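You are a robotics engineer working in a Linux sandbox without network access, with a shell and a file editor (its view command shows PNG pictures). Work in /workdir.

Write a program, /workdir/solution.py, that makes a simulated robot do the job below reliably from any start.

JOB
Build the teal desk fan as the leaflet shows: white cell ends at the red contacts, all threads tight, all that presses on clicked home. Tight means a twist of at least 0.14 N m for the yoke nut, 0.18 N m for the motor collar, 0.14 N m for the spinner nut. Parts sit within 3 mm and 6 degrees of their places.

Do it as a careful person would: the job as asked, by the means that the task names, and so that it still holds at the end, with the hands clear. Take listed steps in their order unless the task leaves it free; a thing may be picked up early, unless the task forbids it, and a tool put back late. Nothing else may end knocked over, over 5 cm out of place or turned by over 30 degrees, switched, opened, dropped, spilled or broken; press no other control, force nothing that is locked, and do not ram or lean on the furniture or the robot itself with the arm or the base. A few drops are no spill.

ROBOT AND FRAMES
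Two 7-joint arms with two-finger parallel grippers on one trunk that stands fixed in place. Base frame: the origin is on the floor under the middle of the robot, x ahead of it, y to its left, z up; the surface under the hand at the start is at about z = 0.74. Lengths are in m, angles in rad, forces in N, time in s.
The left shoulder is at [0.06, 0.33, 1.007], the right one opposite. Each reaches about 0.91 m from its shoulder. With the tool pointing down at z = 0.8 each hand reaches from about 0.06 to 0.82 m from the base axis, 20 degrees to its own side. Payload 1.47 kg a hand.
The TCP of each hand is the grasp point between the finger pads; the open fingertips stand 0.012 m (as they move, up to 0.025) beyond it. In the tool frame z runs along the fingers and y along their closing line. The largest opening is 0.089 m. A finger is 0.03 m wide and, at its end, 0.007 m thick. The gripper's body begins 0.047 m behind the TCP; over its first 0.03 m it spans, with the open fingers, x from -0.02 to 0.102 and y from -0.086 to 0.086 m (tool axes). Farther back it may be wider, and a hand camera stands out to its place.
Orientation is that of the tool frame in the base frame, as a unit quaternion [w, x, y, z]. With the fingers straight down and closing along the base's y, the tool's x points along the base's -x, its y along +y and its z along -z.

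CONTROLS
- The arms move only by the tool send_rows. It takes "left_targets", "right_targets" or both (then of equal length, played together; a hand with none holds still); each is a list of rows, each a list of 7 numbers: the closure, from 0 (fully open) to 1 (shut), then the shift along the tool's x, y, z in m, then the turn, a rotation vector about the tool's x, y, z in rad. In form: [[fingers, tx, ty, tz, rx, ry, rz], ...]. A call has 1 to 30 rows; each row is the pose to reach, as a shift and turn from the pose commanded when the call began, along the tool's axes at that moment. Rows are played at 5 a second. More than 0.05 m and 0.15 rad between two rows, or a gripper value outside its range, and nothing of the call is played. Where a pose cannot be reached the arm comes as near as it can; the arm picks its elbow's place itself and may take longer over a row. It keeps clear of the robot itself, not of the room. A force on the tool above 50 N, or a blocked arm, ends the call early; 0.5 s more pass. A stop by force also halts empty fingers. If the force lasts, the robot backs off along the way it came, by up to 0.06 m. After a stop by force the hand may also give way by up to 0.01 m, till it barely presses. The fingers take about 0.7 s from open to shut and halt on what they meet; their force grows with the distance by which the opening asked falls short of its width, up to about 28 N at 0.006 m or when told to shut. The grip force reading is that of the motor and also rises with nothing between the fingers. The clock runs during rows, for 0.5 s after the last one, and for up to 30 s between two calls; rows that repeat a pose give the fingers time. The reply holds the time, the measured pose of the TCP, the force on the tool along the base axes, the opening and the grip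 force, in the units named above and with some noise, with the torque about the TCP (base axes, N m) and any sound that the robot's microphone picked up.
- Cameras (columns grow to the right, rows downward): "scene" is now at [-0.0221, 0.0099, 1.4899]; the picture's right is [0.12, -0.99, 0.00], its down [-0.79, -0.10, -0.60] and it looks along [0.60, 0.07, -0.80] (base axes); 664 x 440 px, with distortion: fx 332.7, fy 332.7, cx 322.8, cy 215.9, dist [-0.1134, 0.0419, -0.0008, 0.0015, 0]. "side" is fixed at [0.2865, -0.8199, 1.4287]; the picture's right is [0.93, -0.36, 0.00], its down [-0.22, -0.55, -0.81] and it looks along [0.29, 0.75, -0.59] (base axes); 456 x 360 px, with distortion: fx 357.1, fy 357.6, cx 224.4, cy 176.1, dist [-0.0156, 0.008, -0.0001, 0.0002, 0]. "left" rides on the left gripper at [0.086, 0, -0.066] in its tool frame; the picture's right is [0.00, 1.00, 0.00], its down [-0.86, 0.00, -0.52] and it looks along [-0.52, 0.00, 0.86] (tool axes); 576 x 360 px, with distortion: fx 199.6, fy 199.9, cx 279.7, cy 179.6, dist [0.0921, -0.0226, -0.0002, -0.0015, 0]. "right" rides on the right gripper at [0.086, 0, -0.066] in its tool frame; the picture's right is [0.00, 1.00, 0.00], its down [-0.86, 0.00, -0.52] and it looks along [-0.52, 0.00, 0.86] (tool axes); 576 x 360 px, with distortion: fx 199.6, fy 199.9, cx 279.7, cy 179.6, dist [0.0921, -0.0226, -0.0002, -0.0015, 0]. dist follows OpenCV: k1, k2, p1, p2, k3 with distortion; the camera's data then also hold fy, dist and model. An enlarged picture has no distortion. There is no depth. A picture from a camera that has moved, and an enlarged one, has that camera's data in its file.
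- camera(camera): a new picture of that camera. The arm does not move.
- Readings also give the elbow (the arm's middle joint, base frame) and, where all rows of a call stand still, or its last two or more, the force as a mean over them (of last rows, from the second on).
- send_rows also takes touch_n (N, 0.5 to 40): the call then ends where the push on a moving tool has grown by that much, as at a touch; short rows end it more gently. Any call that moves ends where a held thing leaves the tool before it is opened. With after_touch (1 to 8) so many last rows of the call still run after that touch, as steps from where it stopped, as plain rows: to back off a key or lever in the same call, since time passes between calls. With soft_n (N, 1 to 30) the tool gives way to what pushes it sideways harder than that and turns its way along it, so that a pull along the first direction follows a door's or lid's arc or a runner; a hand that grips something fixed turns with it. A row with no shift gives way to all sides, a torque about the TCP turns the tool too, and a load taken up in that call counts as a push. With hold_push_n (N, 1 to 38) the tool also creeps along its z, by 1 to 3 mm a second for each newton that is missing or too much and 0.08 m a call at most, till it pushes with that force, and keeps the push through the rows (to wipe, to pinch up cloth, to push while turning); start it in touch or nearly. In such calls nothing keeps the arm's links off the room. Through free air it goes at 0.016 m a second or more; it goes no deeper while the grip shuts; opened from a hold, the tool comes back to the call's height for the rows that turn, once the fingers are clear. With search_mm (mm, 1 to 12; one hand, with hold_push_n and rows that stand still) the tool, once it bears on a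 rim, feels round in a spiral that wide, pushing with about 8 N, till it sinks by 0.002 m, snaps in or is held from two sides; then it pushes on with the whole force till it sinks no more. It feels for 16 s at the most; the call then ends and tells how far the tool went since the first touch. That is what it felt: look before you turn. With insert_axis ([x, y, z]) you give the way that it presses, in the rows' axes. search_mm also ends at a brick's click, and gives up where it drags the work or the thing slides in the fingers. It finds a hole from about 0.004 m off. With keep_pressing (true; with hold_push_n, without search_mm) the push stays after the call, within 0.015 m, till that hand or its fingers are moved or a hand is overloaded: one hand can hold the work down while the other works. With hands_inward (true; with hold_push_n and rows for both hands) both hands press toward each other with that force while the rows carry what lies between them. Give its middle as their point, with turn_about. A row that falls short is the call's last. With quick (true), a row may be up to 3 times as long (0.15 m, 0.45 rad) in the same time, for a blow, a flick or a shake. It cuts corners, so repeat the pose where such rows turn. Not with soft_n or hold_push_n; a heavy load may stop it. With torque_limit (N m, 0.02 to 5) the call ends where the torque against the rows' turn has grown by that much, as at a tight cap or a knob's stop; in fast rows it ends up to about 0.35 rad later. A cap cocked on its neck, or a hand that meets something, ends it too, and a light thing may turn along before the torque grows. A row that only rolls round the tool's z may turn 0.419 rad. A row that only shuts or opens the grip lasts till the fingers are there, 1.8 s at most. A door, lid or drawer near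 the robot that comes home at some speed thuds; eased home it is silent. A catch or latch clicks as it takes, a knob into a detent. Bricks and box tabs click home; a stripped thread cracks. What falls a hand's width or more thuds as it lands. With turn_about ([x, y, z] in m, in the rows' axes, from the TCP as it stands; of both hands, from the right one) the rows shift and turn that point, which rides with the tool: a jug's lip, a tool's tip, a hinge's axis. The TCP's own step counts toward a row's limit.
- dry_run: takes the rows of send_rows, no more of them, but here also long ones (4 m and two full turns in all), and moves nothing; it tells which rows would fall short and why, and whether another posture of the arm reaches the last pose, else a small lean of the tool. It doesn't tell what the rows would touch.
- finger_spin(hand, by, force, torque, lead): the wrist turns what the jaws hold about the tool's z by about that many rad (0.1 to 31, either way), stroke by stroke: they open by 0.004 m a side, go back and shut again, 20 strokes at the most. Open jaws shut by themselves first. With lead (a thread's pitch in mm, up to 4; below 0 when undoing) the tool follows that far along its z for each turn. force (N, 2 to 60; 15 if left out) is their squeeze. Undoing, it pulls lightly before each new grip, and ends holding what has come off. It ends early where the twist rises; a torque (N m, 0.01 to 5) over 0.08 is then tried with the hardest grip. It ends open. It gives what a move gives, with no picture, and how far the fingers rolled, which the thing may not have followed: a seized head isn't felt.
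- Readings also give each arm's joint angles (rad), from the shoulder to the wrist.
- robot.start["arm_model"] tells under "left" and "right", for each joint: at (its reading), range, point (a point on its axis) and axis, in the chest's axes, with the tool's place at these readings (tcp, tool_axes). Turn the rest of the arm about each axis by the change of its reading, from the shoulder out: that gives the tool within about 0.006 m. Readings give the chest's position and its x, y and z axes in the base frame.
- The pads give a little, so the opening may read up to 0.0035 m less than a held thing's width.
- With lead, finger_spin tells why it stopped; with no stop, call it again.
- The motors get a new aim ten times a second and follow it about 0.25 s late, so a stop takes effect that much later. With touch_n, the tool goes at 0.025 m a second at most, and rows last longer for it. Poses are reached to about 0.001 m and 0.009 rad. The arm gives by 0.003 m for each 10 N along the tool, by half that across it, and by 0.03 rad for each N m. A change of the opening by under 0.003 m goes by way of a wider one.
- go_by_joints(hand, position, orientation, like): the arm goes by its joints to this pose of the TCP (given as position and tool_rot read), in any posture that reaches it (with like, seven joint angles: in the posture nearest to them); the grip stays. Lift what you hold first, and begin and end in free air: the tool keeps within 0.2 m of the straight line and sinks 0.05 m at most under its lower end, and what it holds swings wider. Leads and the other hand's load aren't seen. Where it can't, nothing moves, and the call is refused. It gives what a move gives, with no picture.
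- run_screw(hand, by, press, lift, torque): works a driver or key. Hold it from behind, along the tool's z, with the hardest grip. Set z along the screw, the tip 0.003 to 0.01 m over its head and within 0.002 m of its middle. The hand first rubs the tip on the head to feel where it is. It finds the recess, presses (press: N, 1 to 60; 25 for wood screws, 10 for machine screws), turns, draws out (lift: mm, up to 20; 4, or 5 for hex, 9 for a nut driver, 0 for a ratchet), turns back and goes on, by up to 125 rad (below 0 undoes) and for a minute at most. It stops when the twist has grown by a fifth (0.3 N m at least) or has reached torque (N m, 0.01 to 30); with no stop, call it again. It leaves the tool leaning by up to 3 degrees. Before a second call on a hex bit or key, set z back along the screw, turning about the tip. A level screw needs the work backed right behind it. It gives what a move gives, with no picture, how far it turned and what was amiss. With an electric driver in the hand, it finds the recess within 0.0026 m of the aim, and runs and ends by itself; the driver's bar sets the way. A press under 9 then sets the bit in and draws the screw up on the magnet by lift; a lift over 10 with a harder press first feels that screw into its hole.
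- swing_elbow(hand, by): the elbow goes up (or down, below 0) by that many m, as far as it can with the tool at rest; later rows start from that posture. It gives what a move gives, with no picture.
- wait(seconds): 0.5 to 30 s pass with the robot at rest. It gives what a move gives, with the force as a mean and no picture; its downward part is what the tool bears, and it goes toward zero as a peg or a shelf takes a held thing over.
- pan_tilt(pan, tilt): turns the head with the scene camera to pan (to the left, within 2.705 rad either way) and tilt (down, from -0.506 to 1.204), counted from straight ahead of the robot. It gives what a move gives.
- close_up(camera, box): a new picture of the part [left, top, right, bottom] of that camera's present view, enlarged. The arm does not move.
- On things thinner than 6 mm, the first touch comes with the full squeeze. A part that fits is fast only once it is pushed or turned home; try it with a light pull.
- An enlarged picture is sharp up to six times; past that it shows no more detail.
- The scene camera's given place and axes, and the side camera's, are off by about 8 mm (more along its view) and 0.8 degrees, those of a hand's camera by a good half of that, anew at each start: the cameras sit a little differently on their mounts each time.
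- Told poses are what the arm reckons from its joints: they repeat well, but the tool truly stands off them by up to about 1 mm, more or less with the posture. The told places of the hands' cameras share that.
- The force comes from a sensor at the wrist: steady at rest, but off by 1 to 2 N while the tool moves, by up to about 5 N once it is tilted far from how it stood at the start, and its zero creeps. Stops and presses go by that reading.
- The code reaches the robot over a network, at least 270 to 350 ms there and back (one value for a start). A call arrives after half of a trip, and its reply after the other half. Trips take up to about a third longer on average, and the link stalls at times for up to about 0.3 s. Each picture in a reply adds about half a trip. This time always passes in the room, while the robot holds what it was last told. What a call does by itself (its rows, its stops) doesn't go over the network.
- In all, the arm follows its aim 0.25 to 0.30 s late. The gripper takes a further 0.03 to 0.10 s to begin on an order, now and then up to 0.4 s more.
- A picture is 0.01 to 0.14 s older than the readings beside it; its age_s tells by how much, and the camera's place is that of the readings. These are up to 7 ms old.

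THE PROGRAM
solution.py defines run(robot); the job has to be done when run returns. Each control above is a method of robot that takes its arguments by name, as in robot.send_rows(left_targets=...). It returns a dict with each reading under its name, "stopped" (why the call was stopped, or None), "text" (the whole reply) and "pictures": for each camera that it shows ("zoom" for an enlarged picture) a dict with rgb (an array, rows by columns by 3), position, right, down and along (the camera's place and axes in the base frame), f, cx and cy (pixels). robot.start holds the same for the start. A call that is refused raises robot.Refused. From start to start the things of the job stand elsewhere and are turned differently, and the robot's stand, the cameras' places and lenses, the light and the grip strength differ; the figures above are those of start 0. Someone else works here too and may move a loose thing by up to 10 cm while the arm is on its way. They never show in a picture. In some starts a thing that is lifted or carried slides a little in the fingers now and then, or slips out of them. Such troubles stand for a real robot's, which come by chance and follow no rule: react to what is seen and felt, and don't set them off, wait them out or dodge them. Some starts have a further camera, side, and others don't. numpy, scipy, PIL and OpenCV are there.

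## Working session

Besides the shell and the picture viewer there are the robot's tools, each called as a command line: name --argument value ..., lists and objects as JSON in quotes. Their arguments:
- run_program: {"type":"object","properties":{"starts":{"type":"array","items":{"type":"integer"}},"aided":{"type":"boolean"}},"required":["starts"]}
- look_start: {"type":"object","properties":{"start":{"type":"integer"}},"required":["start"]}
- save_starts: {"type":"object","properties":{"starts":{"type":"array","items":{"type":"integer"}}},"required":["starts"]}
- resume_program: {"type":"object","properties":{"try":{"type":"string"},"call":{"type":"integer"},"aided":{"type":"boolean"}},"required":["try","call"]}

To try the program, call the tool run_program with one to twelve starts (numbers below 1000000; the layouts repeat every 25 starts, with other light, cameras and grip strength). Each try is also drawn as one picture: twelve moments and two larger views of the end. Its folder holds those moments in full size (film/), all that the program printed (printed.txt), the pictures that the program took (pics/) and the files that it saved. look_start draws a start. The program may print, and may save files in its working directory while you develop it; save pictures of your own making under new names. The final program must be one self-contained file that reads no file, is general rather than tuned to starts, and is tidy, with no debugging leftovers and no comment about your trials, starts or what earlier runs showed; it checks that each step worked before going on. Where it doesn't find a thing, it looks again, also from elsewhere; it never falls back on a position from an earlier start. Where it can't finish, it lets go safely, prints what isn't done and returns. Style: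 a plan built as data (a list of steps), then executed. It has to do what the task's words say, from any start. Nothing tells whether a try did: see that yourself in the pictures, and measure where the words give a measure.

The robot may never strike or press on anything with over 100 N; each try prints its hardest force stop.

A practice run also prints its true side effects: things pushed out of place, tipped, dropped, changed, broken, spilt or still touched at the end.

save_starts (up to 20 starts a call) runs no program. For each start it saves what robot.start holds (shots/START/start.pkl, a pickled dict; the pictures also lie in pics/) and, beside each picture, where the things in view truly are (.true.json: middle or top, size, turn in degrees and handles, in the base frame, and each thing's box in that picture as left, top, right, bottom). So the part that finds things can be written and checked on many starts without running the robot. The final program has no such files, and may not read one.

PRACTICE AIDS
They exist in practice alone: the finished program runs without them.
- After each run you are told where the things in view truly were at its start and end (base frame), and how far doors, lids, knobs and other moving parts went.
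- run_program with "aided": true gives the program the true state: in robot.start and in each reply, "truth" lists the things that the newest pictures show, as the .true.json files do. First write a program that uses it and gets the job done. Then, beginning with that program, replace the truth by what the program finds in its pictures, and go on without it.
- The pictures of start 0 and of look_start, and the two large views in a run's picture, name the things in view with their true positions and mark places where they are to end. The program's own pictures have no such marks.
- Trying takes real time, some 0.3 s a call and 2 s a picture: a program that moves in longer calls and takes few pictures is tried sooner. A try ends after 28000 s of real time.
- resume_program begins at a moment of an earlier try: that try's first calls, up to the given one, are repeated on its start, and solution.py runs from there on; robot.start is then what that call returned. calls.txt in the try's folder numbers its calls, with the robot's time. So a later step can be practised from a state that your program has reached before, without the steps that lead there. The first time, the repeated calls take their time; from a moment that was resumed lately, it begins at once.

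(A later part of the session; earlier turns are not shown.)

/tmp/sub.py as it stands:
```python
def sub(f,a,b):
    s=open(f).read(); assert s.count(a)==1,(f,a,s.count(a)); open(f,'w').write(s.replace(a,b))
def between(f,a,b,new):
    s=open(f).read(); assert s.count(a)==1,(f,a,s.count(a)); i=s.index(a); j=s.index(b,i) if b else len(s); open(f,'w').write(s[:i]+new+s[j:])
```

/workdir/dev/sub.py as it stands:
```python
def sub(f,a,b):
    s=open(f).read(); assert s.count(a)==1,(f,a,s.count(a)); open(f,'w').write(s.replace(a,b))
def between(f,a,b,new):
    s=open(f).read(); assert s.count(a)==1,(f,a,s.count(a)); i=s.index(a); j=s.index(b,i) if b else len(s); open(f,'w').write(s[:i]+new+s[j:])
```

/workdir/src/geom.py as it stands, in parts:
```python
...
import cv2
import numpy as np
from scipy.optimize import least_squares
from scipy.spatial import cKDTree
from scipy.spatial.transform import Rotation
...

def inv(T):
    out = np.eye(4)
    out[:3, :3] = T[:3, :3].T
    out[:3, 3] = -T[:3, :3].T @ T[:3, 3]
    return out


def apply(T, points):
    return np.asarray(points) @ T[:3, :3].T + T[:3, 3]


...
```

```bash
cd /workdir/runs/013_start0; grep -vE "spot|last look|shut" log.txt | cut -c1-170
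```

```text
[144 0s] CHECKPOINT 5 call 144 real 0 
[144 0s] === STEP 5 dial board 
[154 250s] held board 0.67 [-0.04  0.09  0.01  0.06  0.06  3.68] free 0.68 [ -0.09   0.1   -0.05   0.76 -18.08  12.4 ] #3
[155 250s] locate base 0.79 0.66 [ 0.49 -0.03  0.    0.    0.    0.42] #4
[157 255s] lower [ 0.13 -0.01  2.09] [-0.1  0.2  0. ] [] None 
[158 256s] press 1.50 [0.23 0.09 2.29] [-0.1  0.   0.1] [] 
[159 257s] press 0.80 [0.13 0.19 1.29] [0.1 0.2 0. ] [] 
[160 258s] press 0.10 [0.33 0.39 0.99] [-0.1  0.1  1.6] [] 
[161 259s] press -0.74 [0.23 0.29 0.89] [-0.2 -0.1  2.6] [] 
[162 260s] press -1.68 [ 0.03  0.29 -0.01] [-0.4 -0.2  3.1] ['snap'] 
[166 264s] locate board 0.66 0.94 [ 0.12 -0.28  0.    0.    0.    0.86] #5
[166 264s] after board [    0.28   -41.88     8.      -0.      -0.   -3140.73] ['snap'] 
[166 264s] CHECKPOINT 6 call 166 real 38 
[166 264s] === STEP 6 shell 
[177 281s] held shell 0.86 [-0.1   0.51 -0.21  0.25  1.26 -0.83] free 0.86 [-0.11  0.41 -0.36 -0.21  5.27 -1.47] #8
[178 281s] locate base 0.67 0.47 [0.29 0.18 0.   0.   0.   1.61] #9
[180 289s] lower [ 0.   -0.36  2.41] [-0.3 -0.2 -0.7] [] None 
[181 290s] press 1.47 [ 0.   -0.26  1.91] [-0.2 -0.1 -0.8] [] 
[182 291s] press 0.75 [ 0.   -0.16  1.01] [-0.5  0.   1.4] [] 
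[183 292s] press -0.19 [ 0.   -0.06  1.01] [-0.4 -0.2  1.7] [] 
[184 293s] press -1.16 [-0.5  -0.56 -0.19] [-1.3  0.   3. ] ['snap'] 
[188 297s] locate shell 0.88 0.95 [ 0.17  0.12  0.    0.    0.   -0.01] #10
[188 297s] after shell [-0.12  0.17  7.    0.    0.   -0.01] ['snap'] 
[188 297s] CHECKPOINT 7 call 188 real 78 
[188 297s] === STEP 7 knob 
[199 314s] held knob2 0.66 [-0.25  0.11 -0.12 -0.04  0.48  0.  ] free 0.70 [   0.96    0.12   -0.48   -0.01 -222.48    0.  ] #13
[200 314s] locate shell 0.85 0.92 [-0.52 -0.32  0.    0.    0.    1.67] #14
[202 318s] lower [-0.02  0.3   2.72] [0.1 0.4 0. ] [] None 
[203 320s] press 1.50 [0.08 0.1  1.82] [0.1 0.3 0.2] [] 
[204 320s] press 0.80 [-0.12  0.3   0.82] [0.1 0.  0.6] [] 
[205 322s] press 0.06 [-0.12  0.2   0.92] [0.2 0.  0.5] [] 
[206 322s] press -0.67 [-0.02  0.4   0.62] [ 0.1 -0.2  1.8] [] 
[207 324s] press -1.53 [-0.12  0.6  -0.38] [-0.3  0.   3.2] ['snap'] 
[211 328s] locate knob2 0.84 1.00 [ 0.4 -0.2  0.   0.   0.   0. ] #15
[211 328s] after knob2 [ -21.8  -41.6   28.     0.     0.  1309. ] ['snap'] 
[211 328s] CHECKPOINT 8 call 211 real 121 
[211 328s] === STEP 8 knob 
[220 342s] held knob1 0.83 [-0.18  0.07 -0.27  0.02 -1.13  0.  ] free 0.84 [ 0.15  0.06 -0.57  0.03 -7.14  0.  ] #18
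[222 345s] set down [-0.05  0.06 -0.28] [-0.3  0.   0.6] 
[233 359s] held knob1 0.70 [-0.28  0.08 -0.07  0.02  0.48  0.  ] free 0.70 [-0.08  0.07 -0.29 -0.01 13.77 -0.  ] #21
[234 359s] locate shell 0.86 0.85 [ 0.28 -0.27  0.    0.    0.   -0.37] #22
[236 364s] lower [-0.4  -0.04  2.68] [-0.4  2.3  0.5] [] None 
[237 365s] press 1.44 [-0.3   0.06  1.68] [-0.2  1.2  0.2] [] 
[238 366s] press 0.71 [-0.3   0.06  0.68] [-0.2  0.4  0.5] [] 
[239 367s] press -0.05 [-0.4   0.46 -0.12] [ 0.2  0.9 -0.3] ['snap'] 
[243 371s] locate knob1 0.86 1.00 [ 0.04 -0.53  0.    0.    0.    0.  ] #23
[243 371s] after knob1 [  22.53  -41.96   28.      0.      0.   1047.2 ] ['snap'] 
[243 371s] CHECKPOINT 9 call 243 real 171 
[243 371s] === STEP 9 yoke 
[253 391s] held yoke 0.82 [ 0.37  0.09 -0.87  2.46 -3.85 -2.26] free 0.84 [ 1.    0.11 -1.3   4.14 -3.14 -4.  ] #27
[255 394s] set down [0.89 0.08 0.98] [-0.1  0.   0.6] 
[266 412s] held yoke 0.89 [ 0.4  -0.07 -0.01  1.37 -3.59 -4.33] free 0.90 [ 0.54 -0.   -0.13  3.21 -4.98 -3.51] #30
[267 412s] locate shell 0.77 0.66 [-0.24  0.02  0.    0.    0.    2.65] #31
[269 419s] lower [-0.11  0.33  2.11] [ 0.   0.  -0.7] [] None 
[270 420s] press 1.50 [-0.01  0.53  1.71] [ 0.   0.2 -0.7] [] 
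[271 421s] press 0.80 [-0.21  0.43  0.41] [-0.1  0.3 -0.8] [] 
[272 422s] press 0.10 [-0.21  0.43  0.51] [ 0.   0.4 -0.8] [] 
[273 423s] press -0.60 [-0.11  0.53 -0.09] [0.2 0.6 0.5] [] 
[274 424s] press -1.38 [-0.01  0.43 -0.29] [0.2 0.4 2. ] [] 
[275 425s] press -2.31 [ 0.09  0.53 -0.39] [-0.2  0.1  4. ] [] 
[279 429s] locate yoke 0.87 0.95 [ 0.39 -0.82  0.    0.    0.    1.93] #32
[279 429s] after yoke [    0.82    14.39    27.3     -0.      -0.   -3139.66] [] 
[279 429s] CHECKPOINT 10 call 279 real 253 
[279 429s] === STEP 10 yoke nut 
[288 442s] held nut 0.71 [ 0.08 -0.03 -0.21 -0.2  -1.84  0.  ] free 0.73 [ -0.09  -0.04  -0.08  -0.93 -10.56  -0.  ] #36
[289 442s] locate shell 0.84 0.54 [ 0.02 -0.51  0.    0.    0.   -0.63] #37
[291 447s] lower [ 0.01  0.31 10.01] [-0.1  0.3  0. ] [] None 
[292 448s] press 9.50 [0.11 0.51 9.01] [ 0.2  0.3 -0.1] [] 
[293 450s] press 8.80 [0.01 0.51 9.01] [ 0.1  0.3 -0.1] [] 
[294 450s] press 8.10 [-0.09  0.51  8.11] [ 0.   0.3 -0.4] [] 
[295 452s] press 7.40 [-0.09  0.51  8.11] [-0.6 -0.6  2.2] [] 
[296 453s] press 6.50 [0.01 0.51 8.01] [-1.2 -1.4  4.5] [] 
[297 456s] stroke 0 7.71 [0.05 0.56 7.71] 1.70 [-0.4 -0.8  2.7] [-0.01  0.03  0.04] 29.10 [] None 
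[300 464s] stroke 1 7.41 [0.25 0.46 7.61] 1.70 [-1.1 -0.3  3.6] [-0.07  0.02  0.03] 29.70 [] None 
[303 470s] stroke 2 7.11 [0.25 0.66 7.11] 1.70 [0.  1.8 2. ] [-0.03  0.05  0.03] 30.00 [] None 
[306 477s] stroke 3 6.71 [0.15 0.86 6.81] 1.70 [-0.1  1.8  1.7] [-0.07  0.05  0.04] 29.70 [] None 
[309 483s] stroke 4 6.31 [0.05 1.06 6.01] 1.70 [0.2 2.8 1.8] [-0.07  0.02  0.  ] 29.10 [] None 
[312 490s] stroke 5 5.91 [0.65 0.46 5.71] 1.71 [-0.4 -0.1  2.5] [-0.05 -0.02  0.03] 29.70 [] None 
[315 496s] stroke 6 5.41 [0.35 0.96 5.61] 1.70 [-0.4  0.3  3.3] [-0.08  0.01  0.04] 30.00 [] None 
[318 502s] stroke 7 5.11 [-0.05  1.46  5.21] 1.70 [-1.   0.6  2.9] [-0.08  0.03  0.03] 29.70 [] None 
[321 509s] stroke 8 4.81 [0.35 1.56 5.21] 1.70 [-0.2  0.6  3.3] [-0.08  0.06  0.03] 28.80 [] None 
[324 516s] stroke 9 4.11 [0.45 1.46 4.51] 1.70 [-0.3  2.6  1.3] [-0.02  0.02  0.04] 29.70 [] None 
[327 522s] stroke 10 3.81 [0.45 1.36 3.91] 1.70 [-0.9  0.7  3.1] [-0.13 -0.01  0.04] 30.00 [] None 
[330 529s] stroke 11 3.31 [0.25 1.56 3.31] 1.70 [-0.8  3.1  2.1] [-0.06 -0.05  0.03] 29.70 [] None 
[333 535s] stroke 12 2.71 [0.15 1.66 2.91] 1.70 [-0.4  1.1  3.5] [-0.1   0.07  0.04] 29.10 [] None 
[336 542s] stroke 13 2.51 [0.45 1.46 2.61] 1.70 [0.4 2.  1.1] [-0.1   0.03  0.03] 29.70 [] None 
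[339 548s] stroke 14 1.81 [0.25 1.46 1.41] 1.70 [0.3 2.8 1.8] [-0.06  0.07  0.03] 30.00 [] None 
[342 554s] stroke 15 1.41 [0.35 1.56 1.21] 1.70 [0.1 2.6 1.7] [-0.07  0.08  0.04] 29.70 [] None 
[345 561s] stroke 16 1.11 [0.05 1.36 0.81] 1.70 [0.6 3.  1.4] [-0.1   0.06  0.01] 28.80 [] None 
[348 567s] stroke 17 0.71 [0.35 0.96 0.91] 1.70 [-0.7  1.   3.4] [-0.15  0.03  0.04] 29.70 [] None 
[351 574s] stroke 18 0.21 [0.75 0.86 0.21] 1.70 [0.1 2.3 2. ] [-0.01  0.03  0.  ] 30.00 [] None 
[354 580s] stroke 19 -0.19 [ 0.75  0.66 -0.29] 1.70 [0.  0.2 2.2] [-0.07  0.01  0.02] 29.70 [] None 
[357 587s] stroke 20 -0.49 [ 0.55 -0.14 -0.69] 1.70 [ 0.5 -0.1  2.2] [-0.07  0.04  0.03] 28.80 [] None 
[360 594s] stroke 21 -0.49 [ 0.05  0.56 -0.69] 1.69 [-0.1  1.2  0. ] [-0.07 -0.01 -0.16] 29.70 [] stopped in row 5 (right hand): the torque grew by the amount asked; the 
[363 599s] press -2.83 [0.61 0.71 0.51] [ 0.2 -0.5  4.3] [] 
[364 600s] press -3.94 [0.61 0.71 0.51] [-0.7 -1.2  6.3] [] 
[365 601s] press -5.25 [0.61 0.81 0.41] [-0.5 -2.3  9.6] [] 
[366 602s] tighten [0.65 0.86 0.41] 0.09 [-0.2 -2.7  9.7] [-0.12  0.05  0.21] 30.00 [] 
[367 604s] tighten [0.75 0.96 0.31] 0.19 [-0.2 -3.   9.7] [-0.12  0.07  0.21] 30.00 [] 
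[368 604s] tighten [0.95 0.96 0.21] 0.28 [ 0.7 -0.9  8.2] [-0.1  -0.03  0.26] 30.00 [] 
[372 608s] locate nut 0.74 0.89 [-1.15 -1.34  0.    0.    0.    0.  ] #38
[372 608s] after nut [   1.33   12.84   32.9     0.      0.   2159.  ] [] 
[372 608s] CHECKPOINT 11 call 372 real 529 
[372 608s] === STEP 11 drum 
[383 629s] held drum 0.85 [ 0.2   0.54 -0.18  0.63 -1.15 -0.16] free 0.85 [ 0.19  0.53 -0.18  1.03 -1.37 -2.94] #41
[384 629s] locate yoke 0.53 0.88 [  0.5    0.21   0.     0.     0.   -10.62] #42
[386 636s] lower [ 0.15  0.07 15.68] [ 0.2 -0.6  0.9] [] stopped in row 21 (left hand): the force on the tool changed by as much as was asked; the commanded pose now lies
[387 638s] press 14.82 [ 0.35 -0.03 15.48] [ 0.  -0.3  0.9] [] 
[388 639s] press 13.97 [-0.25 -0.43 15.48] [0.3 0.  2.3] [] 
[388 639s] NOT HOME 15.48 
[391 641s] held drum 0.85 [-0.01 -0.03 -0.08 -1.67 -0.09 -0.21] free 0.86 [-0.01 -0.02 -0.09 -2.89 -0.13 -2.51] #43
[392 641s] locate yoke 0.52 0.88 [ 0.3   0.76  0.    0.    0.   -5.76] #44
[394 649s] lower [-0.06 -0.22 16.06] [-0.1 -1.  -0.1] [] stopped in row 20 (left hand): the force on the tool changed by as much as was asked; the commanded pose now lies
[395 650s] press 15.37 [ 0.14 -0.52 15.56] [-0.4 -0.4  1.7] [] 
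[396 651s] press 14.49 [ 0.14 -0.42 15.46] [ 0.  -1.9  2.3] [] 
[397 652s] press 13.55 [ 0.54 -0.52 15.16] [-0.3 -0.9  4.1] [] 
[397 652s] NOT HOME 15.16 
[400 654s] held drum 0.85 [-0.    0.01 -0.01 -1.    0.13 -0.19] free 0.86 [-0.    0.02 -0.01 -1.69  0.15 -1.96] #45
[401 654s] locate yoke 0.53 0.87 [-0.22  0.01  0.    0.    0.    3.02] #46
[403 662s] lower [-0.04 -0.53 15.57] [0.4 0.  1. ] [] stopped in row 21 (left hand): the force on the tool changed by as much as was asked; the commanded pose now lies on
[404 663s] press 14.69 [ 0.16 -0.43 15.37] [ 0.  -0.2  2.1] [] 
[404 663s] NOT HOME 15.37 
[407 665s] held drum 0.86 [-0.    0.    0.   -0.53  0.09 -0.21] free 0.86 [-0.    0.01  0.   -0.87  0.12 -2.21] #47
[408 665s] locate yoke 0.84 0.87 [ -1.05  -0.06   0.     0.     0.   -14.55] #48
[410 674s] lower [-0.4  -0.06  1.97] [-0.1 -0.7 -0.3] [] None 
[411 675s] press 1.47 [-0.3  -0.06  1.87] [-0.1 -0.6 -0.1] [] 
[412 676s] press 0.72 [-0.2  -0.16  1.27] [-0.1 -0.4 -0.3] [] 
[413 677s] press -0.01 [-0.1  -0.06  0.37] [-0.3 -0.4 -0.3] [] 
[414 678s] press -0.74 [ 0.3  -0.16  0.07] [0.  0.1 2. ] [] 
[418 682s] locate drum 0.87 0.90 [-0.4   0.51  0.    0.    0.    1.14] #49
[418 682s] after drum [    0.5      0.41    65.8     -0.      -0.   -3140.45] [] 
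[418 682s] CHECKPOINT 12 call 418 real 636 
[418 682s] === STEP 12 clip 
[429 700s] held clip2 0.59 [ 0.28 -0.04 -0.11 -0.13 -0.03  2.06] SLID 0.94 [-0.01 -0.05  0.5  -0.07 85.08  5.27] #52
[430 700s] locate yoke 0.79 0.33 [-0.72  0.33  0.    0.    0.   -1.2 ] #53
[432 705s] lower [ 0.59 -0.25  1.97] [-0.2 -0.2 -0.2] [] None 
[433 706s] press 1.46 [ 0.39 -0.05  1.37] [-0.2 -0.2  0.4] [] 
[434 708s] press 0.66 [-0.31  0.15  0.47] [0.6 0.2 0.4] ['snap'] 
[438 712s] locate clip2 0.79 0.90 [ 0.48 -0.85  0.    0.    0.    2.98] #54
[438 712s] after clip2 [-76.84  -0.5  105.5    0.     0.     2.98] ['snap'] 
[438 712s] CHECKPOINT 13 call 438 real 672 
[438 712s] === STEP 13 clip 
[448 730s] held clip1 0.58 [-0.31  0.08 -0.17 -0.01 -0.15  0.08] SLID 0.83 [-0.25  0.07 -1.09 -0.01 95.51 -3.13] #57
[449 730s] locate yoke 0.87 0.40 [ 0.14 -0.5   0.    0.    0.    6.11] #58
[451 734s] lower [-0.3   0.55  3.01] [-0.1  0.6 -0.1] [] None 
[452 735s] press 1.50 [0.1  0.65 2.21] [0.  0.5 0.3] [] 
[453 737s] press 0.77 [0.1  0.25 1.61] [-0.1  1.6  1.8] [] 
[454 738s] press -0.11 [0.   0.45 0.71] [-0.4  0.6  2.8] [] 
[455 739s] press -1.09 [0.3  0.55 0.61] [-0.4  0.4  3.6] [] 
[456 740s] press -2.15 [0.1  0.85 0.61] [-0.8  1.   4.8] ['snap'] 
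[460 744s] locate clip1 0.64 1.00 [ 0.43 -1.53  0.    0.    0.   -7.88] #59
[460 744s] after clip1 [  74.48   -0.46  105.5     0.      0.   3133.71] ['snap'] 
[460 744s] CHECKPOINT 14 call 460 real 710 
[460 744s] === STEP 14 motor 
[472 765s] held motor 0.77 [-0.97  0.1  -0.05  0.13 -0.88 -0.05] free 0.83 [  0.24   0.1   -1.03   0.43 -19.24  -2.09] #62
[473 765s] locate drum 0.84 0.68 [-0.11 -1.24  0.    0.    0.    2.99] #63
[475 770s] lower [0.93 0.06 2.55] [-0.2  0.4 -1.1] [] None 
[476 771s] press 1.50 [0.93 0.06 2.25] [-0.4  0.4 -0.9] [] 
[477 772s] press 0.78 [0.83 0.06 0.65] [-0.3  0.4 -1.2] [] 
[478 773s] press 0.08 [0.83 0.16 0.75] [-0.2  0.5 -1.1] [] 
[479 774s] press -0.62 [0.93 0.26 0.35] [-0.4  0.5  0.6] [] 
[480 775s] press -1.49 [1.03 0.26 0.25] [-0.6  0.2  2.2] [] 
[481 776s] press -2.52 [1.13 0.36 0.25] [-1.1 -0.2  4. ] [] 
[482 777s] press -3.73 [1.03 0.36 0.15] [-0.9  0.2  7. ] [] 
[483 778s] press -5.24 [1.63 0.66 0.15] [-1.8 -0.7  8.6] [] 
[484 780s] press -6.91 [1.33 0.76 0.05] [-2.3 -1.1 11.5] [] 
[484 780s] NOT HOME 0.05 
[487 783s] held motor 0.80 [-0.17  0.03  0.11 -0.   -0.24 -0.17] free 0.80 [-0.81  0.01  0.68  0.25 -2.35 -5.49] #64
[488 783s] locate drum 0.84 0.68 [ 0.23 -1.25  0.    0.    0.   -0.69] #65
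[490 788s] lower [-0.16  0.19  2.65] [-0.6  1.1 -1. ] [] None 
[491 789s] press 1.49 [-0.06  0.19  0.95] [-0.5  0.6 -1.1] [] 
[492 790s] press 0.79 [0.04 0.19 0.95] [-0.5  0.5 -1.1] [] 
[493 791s] press 0.09 [-0.06  0.19  0.55] [-0.5  0.5 -1. ] [] 
[494 792s] press -0.62 [0.14 0.29 0.15] [-0.6  0.4  1.1] [] 
[495 793s] press -1.54 [0.04 0.19 0.15] [-0.4  0.7  1.8] [] 
[496 794s] press -2.53 [0.14 0.29 0.15] [-1.1  0.1  3.9] [] 
[497 796s] press -3.73 [0.34 0.49 0.05] [-1.6 -0.4  5.6] [] 
[498 796s] press -5.10 [0.44 0.49 0.05] [-1.2  0.2  8.3] [] 
[499 798s] press -6.74 [0.54 0.59 0.05] [-1.5  0.   9.9] [] 
[499 798s] NOT HOME 0.05 
[502 800s] held motor 0.79 [-0.17  0.01  0.13  0.01 -0.14  0.06] free 0.80 [-0.5  -0.01  0.46  0.21 -2.8  -3.91] #66
[503 800s] locate drum 0.83 0.70 [-0.16  0.82  0.    0.    0.    0.57] #67
[505 806s] lower [-0.07  0.37  2.02] [-0.6  0.5 -0.9] [] None 
[506 807s] press 1.48 [-0.07  0.37  2.02] [-0.5  0.5 -0.8] [] 
[507 808s] press 0.75 [-0.37  0.17  0.52] [-0.7  0.6 -0.7] [] 
[508 809s] press 0.01 [-0.27  0.27  0.52] [-0.8  0.5 -0.8] [] 
[509 810s] press -0.72 [-0.37  0.37  0.02] [-0.8  0.3  1. ] [] 
[510 811s] press -1.63 [-0.47  0.27  0.02] [-0.6  0.6  1.5] [] 
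[511 812s] press -2.59 [-0.37  0.37  0.02] [-1.2  0.   3.8] [] 
[512 813s] press -3.78 [-0.07  0.47  0.02] [-1.6 -0.6  5.5] [] 
[513 814s] press -5.14 [ 0.33  0.27 -0.08] [-2.4 -0.1  8.4] [] 
[514 815s] press -6.79 [ 0.03  0.47 -0.18] [-2.5 -0.3  9.6] [] 
[514 815s] NOT HOME -0.18 
[517 818s] held motor 0.80 [-0.15  0.    0.11 -0.07 -0.14  0.19] free 0.81 [-0.39 -0.01  0.37 -0.17 -2.95  0.18] #68
[518 818s] locate drum 0.83 0.69 [ 0.64 -0.58  0.    0.    0.   -0.52] #69
[520 823s] lower [-0.16  0.25  2.11] [-0.4  0.7 -0.8] [] None 
[521 824s] press 1.50 [-0.16  0.25  2.01] [-0.3  0.8 -0.9] [] 
[522 825s] press 0.80 [-0.06  0.25  0.31] [-0.2  0.6 -0.8] [] 
[523 826s] press 0.10 [0.04 0.25 0.31] [-0.3  0.5 -0.8] [] 
[524 827s] press -0.60 [ 0.14  0.45 -0.19] [-0.3  0.2  1.2] [] 
[525 828s] press -1.49 [ 0.04  0.35 -0.19] [0.  0.6 1.8] [] 
[526 829s] press -2.44 [ 0.24  0.45 -0.19] [-0.9 -0.1  4.2] [] 
[527 830s] press -3.63 [ 0.54  0.45 -0.19] [-1.6 -0.4  5.9] [] 
[528 832s] press -4.99 [ 0.54  0.45 -0.19] [-0.8  0.1  8.5] [] 
[529 832s] press -6.61 [ 0.64  0.55 -0.19] [-1.2 -0.3  9.9] [] 
[529 832s] NOT HOME -0.19 
[532 835s] held motor 0.79 [-0.13 -0.    0.11 -0.06 -0.15  0.2 ] free 0.80 [-0.71 -0.02  0.68 -0.02 -5.57  0.92] #70
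[533 835s] locate drum 0.83 0.69 [0.23 1.04 0.   0.   0.   3.11] #71
< truncated lines 210-246 >
...s] press 1.49 [0.02 0.73 1.96] [-0.5  0.4 -1.1] [] 
[590 911s] press 0.79 [0.12 0.73 0.36] [-0.7  0.4 -1.2] [] 
[591 912s] press 0.09 [0.12 0.73 0.56] [-0.7  0.4 -1.3] [] 
[592 913s] press -0.61 [0.22 0.93 0.16] [-0.7  0.5  0.5] [] 
[593 914s] press -1.47 [0.22 0.93 0.16] [-0.7  0.2  2. ] [] 
[594 915s] press -2.48 [0.32 1.03 0.06] [-1.3 -0.5  3.7] [] 
[595 916s] press -3.66 [ 0.82  1.13 -0.04] [-2.1 -1.4  6.8] [] 
[596 917s] press -5.15 [ 0.62  1.43 -0.14] [-2.  -1.9  8.4] [] 
[597 918s] press -6.80 [ 0.72  1.43 -0.14] [-2.4 -1.4 11.3] [] 
[597 918s] NOT HOME -0.14 
[600 920s] held motor 0.81 [-0.14 -0.01  0.11  0.04  0.32  0.13] free 0.82 [-0.4  -0.02  0.35  0.24  2.2   0.99] #79
[601 920s] locate drum 0.84 0.68 [-0.33 -0.71  0.    0.    0.   -3.31] #80
[603 926s] lower [0.2  0.76 2.05] [-0.4  0.6 -1. ] [] None 
[604 927s] press 1.50 [0.2  0.86 1.95] [-0.5  0.6 -1.3] [] 
[605 928s] press 0.80 [0.1  0.96 0.55] [-0.8  0.6 -1.4] [] 
[606 929s] press 0.10 [0.2  0.96 0.65] [-0.7  0.4 -1.6] [] 
[607 930s] press -0.60 [0.3  1.16 0.25] [-0.9  0.2  0.8] [] 
[608 931s] press -1.47 [0.3  1.16 0.25] [-0.5  0.6  1.4] [] 
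[609 932s] press -2.40 [0.3  1.16 0.15] [-1.1  0.   3.6] [] 
[610 933s] press -3.55 [0.5  1.36 0.15] [-1.9 -0.7  5.4] [] 
[611 934s] press -4.88 [0.6  1.36 0.05] [-1.6 -0.3  8. ] [] 
[612 935s] press -6.47 [0.7  1.16 0.15] [-1.8 -0.4  9.8] [] 
[612 935s] NOT HOME 0.15 
[615 938s] held motor 0.81 [-0.13 -0.    0.11  0.04  0.22  0.09] free 0.82 [-0.34 -0.01  0.32  0.31  0.73 -1.41] #81
[616 938s] locate drum 0.82 0.69 [ 0.36  0.19  0.    0.    0.   -1.98] #82
[618 943s] lower [-0.29  0.77  2.44] [-1.   0.7 -0.9] [] None 
[619 944s] press 1.50 [-0.39  0.67  0.94] [-1.   0.8 -1. ] [] 
[620 945s] press 0.80 [-0.39  0.67  0.94] [-0.9  0.9 -1.1] [] 
[621 946s] press 0.10 [-0.49  0.87  0.04] [-0.8  0.6 -0.3] [] 
[622 947s] press -0.63 [-0.49  0.87  0.04] [-0.8  0.9 -0.5] [] 
[623 948s] press -1.34 [-0.39  0.97  0.04] [-1.2  0.3  1.8] [] 
[624 949s] press -2.28 [-0.39  0.97 -0.06] [-1.3  0.   3.8] [] 
[625 950s] press -3.42 [-0.19  1.17 -0.06] [-1.8 -0.4  5.6] [] 
[626 951s] press -4.74 [ 0.41  1.17 -0.06] [-2.1 -0.8  7.3] [] 
[627 952s] press -6.23 [ 0.61  1.37 -0.06] [-2.6 -0.6  9.9] [] 
[627 952s] NOT HOME -0.06 
[630 956s] held motor 0.81 [-0.09  0.    0.08  0.04  0.21  0.1 ] free 0.82 [-0.17 -0.01  0.17  0.22  1.18 -1.17] #83
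[631 956s] locate drum 0.80 0.69 [ 1.17 -0.39  0.    0.    0.   -0.19] #84
[633 961s] lower [0.14 0.46 1.66] [-0.6  0.7 -1.3] [] None 
[634 962s] press 1.50 [0.04 0.46 1.56] [-0.6  0.7 -1.2] [] 
[635 963s] press 0.80 [0.24 0.26 0.26] [-0.6  0.8 -1.4] [] 
[636 964s] press 0.10 [0.24 0.26 0.36] [-0.6  0.6 -1.5] [] 
[637 965s] press -0.60 [ 0.44  0.36 -0.04] [-0.3  0.6  0.2] [] 
[638 966s] press -1.42 [ 0.44  0.36 -0.04] [-0.6  0.4  1.7] [] 
[639 968s] press -2.39 [ 0.54  0.26 -0.14] [-0.9  1.2  3. ] [] 
[640 968s] press -3.49 [ 0.74  0.46 -0.14] [-1.8 -0.6  5.2] [] 
[641 970s] press -4.81 [ 0.74  0.46 -0.24] [-1.   0.1  7.7] [] 
[642 970s] press -6.38 [ 0.64  0.86 -0.24] [-1.6 -0.3  9.4] [] 
[642 970s] NOT HOME -0.24 
[645 973s] held motor 0.80 [-0.09  0.    0.06  0.04  0.17  0.12] free 0.80 [-0.16 -0.    0.15  0.22  0.5   1.98] #85
[646 973s] locate drum 0.82 0.70 [-0.08  0.86  0.    0.    0.    2.21] #86
[648 978s] lower [-0.17 -0.    2.1 ] [-1.1  0.7 -1. ] [] None 
[649 979s] press 1.48 [-0.17 -0.1   1.8 ] [-1.   0.7 -1. ] [] 
[650 980s] press 0.76 [-0.47 -0.    0.4 ] [-0.7  0.8 -1.2] [] 
[651 982s] press 0.06 [-0.47 -0.    0.5 ] [-0.8  0.7 -1.3] [] 
[652 983s] press -0.64 [-0.17  0.2  -0.2 ] [-0.8  0.4 -0.7] [] 
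[653 984s] press -1.39 [-0.17  0.3  -0.2 ] [-1.1  0.1  1.3] [] 
[654 985s] press -2.34 [-0.07  0.3  -0.3 ] [-1.7 -0.3  3.6] [] 
[655 986s] press -3.52 [ 0.03  0.5  -0.3 ] [-2.2 -0.8  5.3] [] 
[656 987s] press -4.87 [ 0.43  0.9  -0.  ] [-2.4 -1.3  7.1] [] 
[657 988s] press -6.40 [ 0.73  0.9  -0.  ] [-2.9 -0.7  9.8] [] 
[657 988s] NOT HOME -0.00 
[660 990s] held motor 0.81 [-0.05  0.    0.04  0.04  0.05  0.05] free 0.81 [-0.09 -0.    0.11  0.21 -0.1   1.91] #87
[661 990s] locate drum 0.84 0.68 [-0.2  -0.37  0.    0.    0.   -2.12] #88
[663 995s] lower [-0.02  0.47 13.86] [-0.7  2.1 -1.7] [] stopped in row 7 (right hand): the force on the tool changed by as much as was asked; the commanded pose now lies
[664 996s] press 13.17 [-0.02  0.07 14.06] [-0.7  3.1 -1.2] [] 
[665 997s] press 12.47 [-0.12  0.37 12.96] [-0.5  2.  -1. ] [] 
[666 998s] press 11.75 [-0.12  0.57 12.76] [-0.4  1.8 -1.6] [] 
[667 999s] press 11.05 [-0.02  0.07 12.16] [-0.4  3.5 -0.6] [] 
[668 1000s] press 10.29 [-0.22  0.17 10.66] [-0.5  2.2 -1.1] [] 
[669 1001s] press 9.58 [-0.22  0.37 10.46] [-0.5  1.8 -1.3] [] 
[670 1002s] press 8.88 [-0.12  0.27  9.66] [-0.5  2.8 -1. ] [] 
[671 1003s] press 8.16 [-0.22  0.57  8.16] [-0.4  1.8 -1.3] [] 
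[672 1004s] press 7.46 [-0.22  0.57  8.06] [-0.4  1.4 -1.7] [] 
[673 1005s] press 6.76 [-0.12  0.17  6.96] [-0.5  1.  -1.2] [] 
[674 1006s] press 6.06 [-0.12  0.17  6.86] [-0.6  1.  -1.5] [] 
[675 1007s] press 5.36 [-0.22  0.37  5.76] [-0.4  0.8 -1.3] [] 
[676 1008s] press 4.66 [-0.22  0.37  5.86] [-0.5  0.9 -1.3] [] 
[677 1009s] press 3.96 [-0.22  0.37  4.46] [-0.3  0.8 -1.4] [] 
[678 1010s] press 3.26 [-0.02  0.47  3.26] [-0.3  0.6 -1.5] [] 
[679 1011s] press 2.56 [-0.02  0.47  3.26] [-0.6  0.6 -1.3] [] 
[680 1012s] press 1.86 [-0.12  0.27  1.96] [-0.3  0.7 -1.3] [] 
[681 1013s] press 1.16 [-0.12  0.27  2.06] [-0.4  0.7 -1.3] [] 
[682 1014s] press 0.46 [-0.12  0.37  0.76] [-0.2  1.  -1.3] [] 
[683 1015s] press -0.24 [-0.12  0.37  0.86] [-0.2  0.7 -1.2] [] 
[684 1016s] press -0.94 [-0.42  0.27 -0.34] [-0.2  0.9 -1.1] [] 
[685 1017s] press -1.65 [-0.22  0.37 -0.34] [-0.5  0.6  1.3] [] 
[686 1018s] press -2.60 [-0.32  0.37 -0.34] [-0.2  0.9  1.7] [] 
[687 1019s] press -3.59 [-0.22  0.27 -0.44] [-0.4  1.6  3.2] [] 
[688 1020s] press -4.73 [-0.02  0.37 -0.44] [-1.2 -0.1  5.3] [] 
[689 1021s] press -6.08 [-0.12  0.37 -0.54] [-0.7  0.4  7.6] [] 
[690 1022s] press -7.66 [-0.02  0.47 -0.54] [-1.2  0.1  9.3] [] 
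[690 1022s] NOT HOME -0.54 
[691 1024s] TROUBLE the motor does not go home 
[695 1029s] held motor 0.79 [ 0.24 -0.06 -0.08  0.13 -0.66  0.07] free 0.85 [  0.98  -0.05  -0.54   0.2  -25.37   2.53] #89
[697 1032s] set down [-0.11  0.05 -0.66] [-0.2  0.6 -0.7] 
[710 1049s] held motor 0.78 [-0.24  0.24  0.05  0.09 -0.01  0.04] free 0.81 [-1.11  0.23  0.74  0.52  3.51  0.29] #92
[711 1049s] locate drum 0.80 0.69 [ 0.84  0.29  0.    0.    0.   -6.74] #93
[713 1055s] lower [ 0.08 -0.27  2.25] [-0.5  0.6 -1.4] [] None 
[714 1056s] press 1.50 [-0.02 -0.27  0.75] [-0.5  0.4 -1.4] [] 
[715 1057s] press 0.80 [-0.02 -0.17  0.95] [-0.5  0.5 -1.4] [] 
[716 1058s] press 0.10 [ 0.18 -0.07  0.25] [-0.3  0.4 -0.3] [] 
[717 1059s] press -0.69 [0.08 0.03 0.15] [-0.7  0.2  1.5] [] 
[718 1060s] press -1.66 [0.18 0.13 0.15] [-1.2 -0.3  3.6] [] 
[719 1061s] press -2.84 [0.38 0.33 0.15] [-1.6 -0.8  5.5] [] 
[720 1062s] press -4.21 [0.28 0.53 0.05] [-1.1 -1.   6.8] [] 
[721 1063s] press -5.71 [0.58 0.43 0.15] [-1.5 -0.5  9.4] [] 
[721 1063s] NOT HOME 0.15 
[724 1065s] held motor 0.82 [-0.29 -0.03  0.15  0.02  0.44 -0.  ] free 0.83 [-0.71 -0.04  0.54  0.1   3.34  1.6 ] #94
[725 1065s] locate drum 0.83 0.67 [ 0.07 -0.85  0.    0.    0.   -2.05] #95
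[727 1071s] lower [-0.08  0.32  1.9 ] [-0.6  0.5 -1.6] [] None 
[728 1072s] press 1.50 [-0.08  0.32  1.8 ] [-0.6  0.5 -1.6] [] 
[729 1073s] press 0.80 [-0.18  0.42  0.4 ] [-0.8  0.3 -1.8] [] 
[730 1074s] press 0.10 [-0.18  0.52  0.6 ] [-0.7  0.3 -1.6] [] 
[731 1076s] press -0.60 [0.02 0.62 0.2 ] [-0.5  0.4 -0.1] [] 
[732 1076s] press -1.42 [0.02 0.62 0.1 ] [-0.7  0.2  1.4] [] 
[733 1078s] press -2.39 [0.12 0.72 0.1 ] [-1.3 -0.2  3.1] [] 
[734 1078s] press -3.53 [0.32 0.72 0.1 ] [-1.5  0.7  4.5] [] 
[735 1080s] press -4.81 [0.32 0.72 0.  ] [-1.2  0.1  7.3] [] 
[736 1081s] press -6.37 [0.52 0.62 0.1 ] [-1.7 -0.4  9.1] [] 
[736 1081s] NOT HOME 0.10 
[739 1083s] held motor 0.82 [-0.09  0.02  0.08  0.14  0.31 -0.04] free 0.82 [-0.47  0.01  0.41  0.56  2.44  0.6 ] #96
[740 1083s] locate drum 0.79 0.68 [ 0.6   0.39  0.    0.    0.   -0.99] #97
[742 1087s] lower [ 0.22  0.01 14.83] [-0.9  0.5 -1.3] [] stopped in row 7 (right hand): the force on the tool changed by as much as was asked; the commanded pose now lie
[743 1088s] press 14.13 [-0.28  0.21 13.73] [-0.6  0.7 -1.7] [] 
[744 1090s] press 13.43 [-0.58  0.21 14.03] [-0.7  0.6 -1.4] [] 
[745 1090s] press 12.73 [-0.68  0.11 12.63] [-0.6  0.5 -1.6] [] 
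[746 1092s] press 12.03 [-0.58  0.21 12.83] [-0.9  0.5 -1.5] [] 
[747 1093s] press 11.33 [-0.48  0.01 11.33] [-0.9  0.6 -1.5] [] 
[748 1094s] press 10.63 [-0.48  0.01 11.23] [-0.7  0.6 -1.4] [] 
[749 1095s] press 9.93 [-0.78  0.11  9.83] [-0.4  0.6 -1.5] [] 
[750 1096s] press 9.23 [0.52 0.01 9.83] [-0.6  0.6 -1.5] [] 
[751 1097s] press 8.53 [0.22 0.11 8.43] [-0.6  0.7 -1.4] [] 
[752 1098s] press 7.83 [0.12 0.11 8.33] [-0.6  0.7 -1.4] [] 
[753 1099s] press 7.13 [-0.08  0.01  6.73] [-0.8  0.9 -1.5] [] 
[754 1100s] press 6.43 [-0.08  0.01  6.63] [-1.   0.9 -1.4] [] 
[755 1101s] press 5.73 [-0.08  0.21  5.43] [-0.7  0.7 -1.5] [] 
[756 1102s] press 5.03 [-0.08  0.21  5.53] [-0.7  0.7 -1.6] [] 
[757 1103s] press 4.33 [-0.28  0.11  4.23] [-0.7  0.9 -1.5] [] 
[758 1104s] press 3.63 [-0.38  0.01  4.33] [-0.8  1.  -1.5] [] 
[759 1105s] press 2.93 [-0.28  0.21  3.03] [-0.6  0.9 -1.2] [] 
[760 1106s] press 2.22 [-0.28  0.11  3.13] [-0.6  1.  -1.3] [] 
[761 1107s] press 1.52 [-0.38  0.21  1.83] [-0.6  0.8 -1.4] [] 
[762 1108s] press 0.82 [-0.48  0.21  0.43] [-0.4  0.8 -1.3] [] 
[763 1109s] press 0.12 [-0.48  0.31  0.53] [-0.5  0.7 -1.5] [] 
[764 1110s] press -0.58 [-0.38  0.41  0.13] [-0.8  0.8  0.2] [] 
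[765 1111s] press -1.43 [-0.58  0.41  0.03] [-0.9  1.   0.7] [] 
[766 1112s] press -2.33 [-0.48  0.41  0.03] [-1.4  0.4  3.3] [] 
[767 1114s] press -3.49 [-0.18  0.51 -0.07] [-1.8 -0.2  5.2] [] 
[768 1114s] press -4.84 [ 0.02  0.51 -0.07] [-2.   0.5  6.3] [] 
[769 1116s] press -6.30 [0.72 0.51 0.13] [-2.7 -0.1  9.5] [] 
[769 1116s] NOT HOME 0.13 
[772 1118s] held motor 0.82 [-0.06 -0.    0.06  0.13  0.36  0.11] free 0.83 [-0.15 -0.01  0.15  0.46  2.81  1.71] #98
[773 1118s] locate drum 0.54 0.67 [ 0.48 -0.21  0.    0.    0.   -2.32] #99
[775 1123s] lower [-0.12  0.02  1.76] [-0.3  0.7 -1.5] [] None 
[776 1124s] press 1.50 [-0.02  0.02  1.76] [-0.2  0.7 -1.4] [] 
[777 1126s] press 0.79 [-0.12  0.22  0.36] [ 0.1  0.6 -1.4] [] 
[778 1126s] press 0.08 [-0.02  0.22  0.36] [-0.1  0.5 -1.5] [] 
[779 1128s] press -0.62 [ 0.18  0.32 -0.04] [0.  0.6 0.5] [] 
[780 1129s] press -1.52 [ 0.18  0.32 -0.14] [-0.1  0.4  1.6] [] 
[781 1130s] press -2.53 [ 0.28  0.42 -0.14] [-0.6  0.   3.4] [] 
[782 1131s] press -3.72 [ 0.58  0.42 -0.14] [-1.2 -0.5  5.2] [] 
[783 1132s] press -5.09 [ 0.58  0.42 -0.14] [-0.6  0.1  7.4] [] 
[784 1133s] press -6.68 [ 0.68  0.62 -0.14] [-1.2 -0.4  9.3] [] 
[784 1133s] NOT HOME -0.14 
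[787 1135s] held motor 0.81 [-0.12 -0.04  0.07  0.01  0.54  0.08] free 0.82 [-0.25 -0.04  0.19  0.06  4.25  1.36] #100
[788 1135s] locate drum 0.44 0.69 [0.17 0.18 0.   0.   0.   6.03] #101
[790 1141s] lower [-0.   -0.04  2.19] [-0.7  0.9 -1.6] [] None 
[791 1142s] press 1.50 [-0.1  -0.04  1.79] [-0.7  1.  -1.4] [] 
[792 1143s] press 0.80 [-0.3  -0.04  0.19] [-0.5  0.8 -1.4] [] 
[793 1144s] press 0.10 [-0.3  -0.04  0.19] [-0.5  0.9 -1.2] [] 
[794 1145s] press -0.62 [-0.4   0.06 -0.21] [-0.8  0.7  0.4] [] 
[795 1146s] press -1.50 [-0.5   0.06 -0.31] [-1.   0.8  1.6] [] 
[796 1147s] press -2.50 [-0.4   0.16 -0.31] [-1.3  0.2  3.5] [] 
[797 1148s] press -3.69 [-0.2   0.26 -0.31] [-1.8 -0.2  5.2] [] 
[798 1149s] press -5.05 [ 0.5   0.16 -0.11] [-2.3  0.1  7.8] [] 
[799 1150s] press -6.67 [ 0.9   0.46 -0.21] [-2.7 -0.3  9.7] [] 
[799 1150s] NOT HOME -0.21 
[802 1153s] held motor 0.81 [-0.07 -0.    0.07 -0.01  0.41  0.43] free 0.82 [-0.18 -0.    0.18  0.01  3.22  6.33] #102
[803 1153s] locate drum 0.30 0.70 [-0.64  0.18  0.    0.    0.   11.48] #103
[805 1158s] lower [-0.37  0.49  7.62] [-0.3  1.6 -2. ] [] stopped in row 10 (right hand): the force on the tool changed by as much as was asked; the commanded pose now li
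[806 1159s] press 6.92 [-0.27  0.49  7.82] [-0.4  2.8 -1.5] [] 
[807 1160s] press 6.21 [-0.47  0.49  6.62] [-0.3  2.  -1.4] [] 
[808 1161s] press 5.49 [-0.37  0.59  5.32] [-0.3  1.4 -1.4] [] 
[809 1162s] press 4.77 [-0.47  0.59  5.32] [-0.1  1.4 -1.5] [] 
[810 1163s] press 4.06 [-0.47  0.39  4.12] [-0.3  1.2 -1.6] [] 
[811 1164s] press 3.36 [-0.47  0.39  4.12] [-0.5  1.  -1.5] [] 
[812 1165s] press 2.65 [-0.47  0.39  3.42] [-0.4  2.7 -1.1] [] 
[813 1166s] press 1.90 [-0.37  0.19  2.22] [-0.5  2.2 -1. ] [] 
[814 1167s] press 1.14 [-0.37  0.29  2.22] [-0.5  1.8 -1.5] [] 
[815 1168s] press 0.43 [-0.27  0.19  0.82] [-0.2  1.2 -1.4] [] 
[816 1169s] press -0.29 [-0.17  0.29  0.32] [-0.2  0.8 -1.6] [] 
[817 1170s] press -0.99 [-0.47  0.19 -0.28] [-0.3  0.9 -0.9] [] 
[818 1171s] press -1.76 [-0.47  0.29 -0.38] [-0.7  0.3  1.2] [] 
[819 1172s] press -2.74 [-0.37  0.39 -0.38] [-1.   0.   3.3] [] 
[820 1173s] press -3.93 [-0.17  0.39 -0.38] [-1.5  0.9  4.6] [] 
[821 1174s] press -5.25 [ 0.03  0.79 -0.48] [-1.8 -0.8  6.7] [] 
[822 1176s] press -6.78 [ 0.53  0.99 -0.48] [-2.7 -0.5  9.6] [] 
[822 1176s] NOT HOME -0.48 
[823 1177s] TROUBLE the motor does not go home 
[827 1183s] held motor 0.78 [ 0.49 -0.02 -0.18  0.18 -1.22 -0.12] free 0.84 [  1.02  -0.01  -0.56   0.48 -25.05   0.51] #104
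[829 1186s] set down [ 0.31  0.74 -0.5 ] [-0.6  0.9 -0.5] 
[841 1202s] held motor 0.80 [-0.48  0.16  0.1   0.19 -0.25  0.17] free 0.82 [  0.55   0.15  -0.61   0.69 -19.2   -4.67] #107
[842 1202s] locate drum 0.18 0.76 [-0.29 -0.22  0.    0.    0.    3.43] #108
[844 1208s] lower [ 0.3  -3.44  4.11] [-0.3  2.1 -1.8] [] stopped in row 12 (right hand): the force on the tool changed by as much as was asked; the commanded pose now li
[845 1209s] press 3.40 [ 0.1  -3.24  4.81] [-0.5  3.2 -1.3] [] 
[846 1210s] press 2.70 [ 0.6  -3.64  4.11] [-0.4  3.5 -0.7] [] 
[847 1211s] press 1.98 [ 0.5  -3.84  3.01] [-0.1  2.  -1.5] [] 
[848 1212s] press 1.28 [ 0.2  -3.24  1.81] [-0.1  2.8 -1.4] [] 
[849 1213s] press 0.58 [ 0.4  -3.64  1.81] [-0.4  3.  -1.2] [] 
[850 1214s] press -0.12 [ 0.6  -3.64  0.61] [-0.2  2.  -1.5] [] 
[851 1216s] press -0.82 [ 0.7  -3.34  0.31] [-0.5  1.7  0. ] [] 
[852 1216s] press -1.61 [ 0.7  -3.34  0.21] [-0.1  1.8  0.8] [] 
[853 1218s] press -2.48 [ 0.7  -3.54  0.21] [-0.6  2.4  2.8] [] 
[854 1219s] press -3.55 [ 0.8  -3.54  0.21] [-1.1  1.9  4.4] [] 
[855 1220s] press -4.78 [ 0.8  -3.44  0.11] [-0.7  0.4  6.3] [] 
[856 1221s] press -6.20 [ 0.9  -3.44  0.11] [-0.8  1.2  7.3] [] 
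[857 1222s] press -7.72 [ 1.1  -3.54  0.01] [-1.8  0.4 10.5] [] 
[857 1222s] NOT HOME 0.01 
[860 1224s] held motor 0.81 [-0.22 -0.    0.13  0.14  0.08  0.2 ] free 0.82 [-0.69 -0.01  0.55  0.66  0.9   4.28] #109
[861 1224s] locate drum 0.16 0.56 [-0.88 -0.2   0.    0.    0.   -0.2 ] #110
```

```bash
cd /workdir; sed -i 's/^def inv(T):$/def inv(T):  # X/' src/geom.py; cd src; PYTHONPATH=../dev python - <<'EOF'
from sub import *
between('geom.py','def inv(T):  # X','def apply(','')
sub('geom.py','import numpy as np\n','import numpy as np\nfrom numpy.linalg import inv\n')
EOF
cd ..; ls runs/003_start3 runs/003_start3/pics runs/004_start3/pics | head -60; ls pics | head
```

```text
runs/003_start3:
calls.txt
film
film.png
pics
printed.txt
solution.py

runs/003_start3/pics:
000_left.json
000_left.png
000_right.json
000_right.png
000_scene.json
000_scene.png
000_side.json
000_side.png
004_scene.json
004_scene.png
005_zoom.json
005_zoom.png
006_zoom.json
006_zoom.png
007_zoom.json
007_zoom.png
008_zoom.json
008_zoom.png
009_zoom.json
009_zoom.png
010_zoom.json
010_zoom.png
011_zoom.json
011_zoom.png
012_zoom.json
012_zoom.png
013_zoom.json
013_zoom.png
014_zoom.json
014_zoom.png
015_zoom.json
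015_zoom.png
017_zoom.json
017_zoom.png
018_zoom.json
018_zoom.png
019_zoom.json
019_zoom.png
020_zoom.json
020_zoom.png

runs/004_start3/pics:
000_left.json
000_left.png
000_right.json
000_right.png
000_scene.json
000_scene.png
000_side.json
000_side.png
005_zoom.json
```

```bash
cd /workdir; python - <<'EOF'
import cv2,glob,numpy as np
fs=sorted(glob.glob('runs/003_start3/pics/*zoom.png'))
print(len(fs),cv2.imread(fs[0]).shape)
ims=[cv2.putText(cv2.resize(cv2.imread(f),(332,220)),f[-12:-9],(4,16),0,0.6,(0,0,255),2) for f in fs]
while len(ims)%4: ims.append(ims[0]*0)
cv2.imwrite('v/a.png',np.vstack([np.hstack(ims[i:i+4]) for i in range(0,len(ims),4)]))
EOF
```

```text
15 (441, 664, 3)
```

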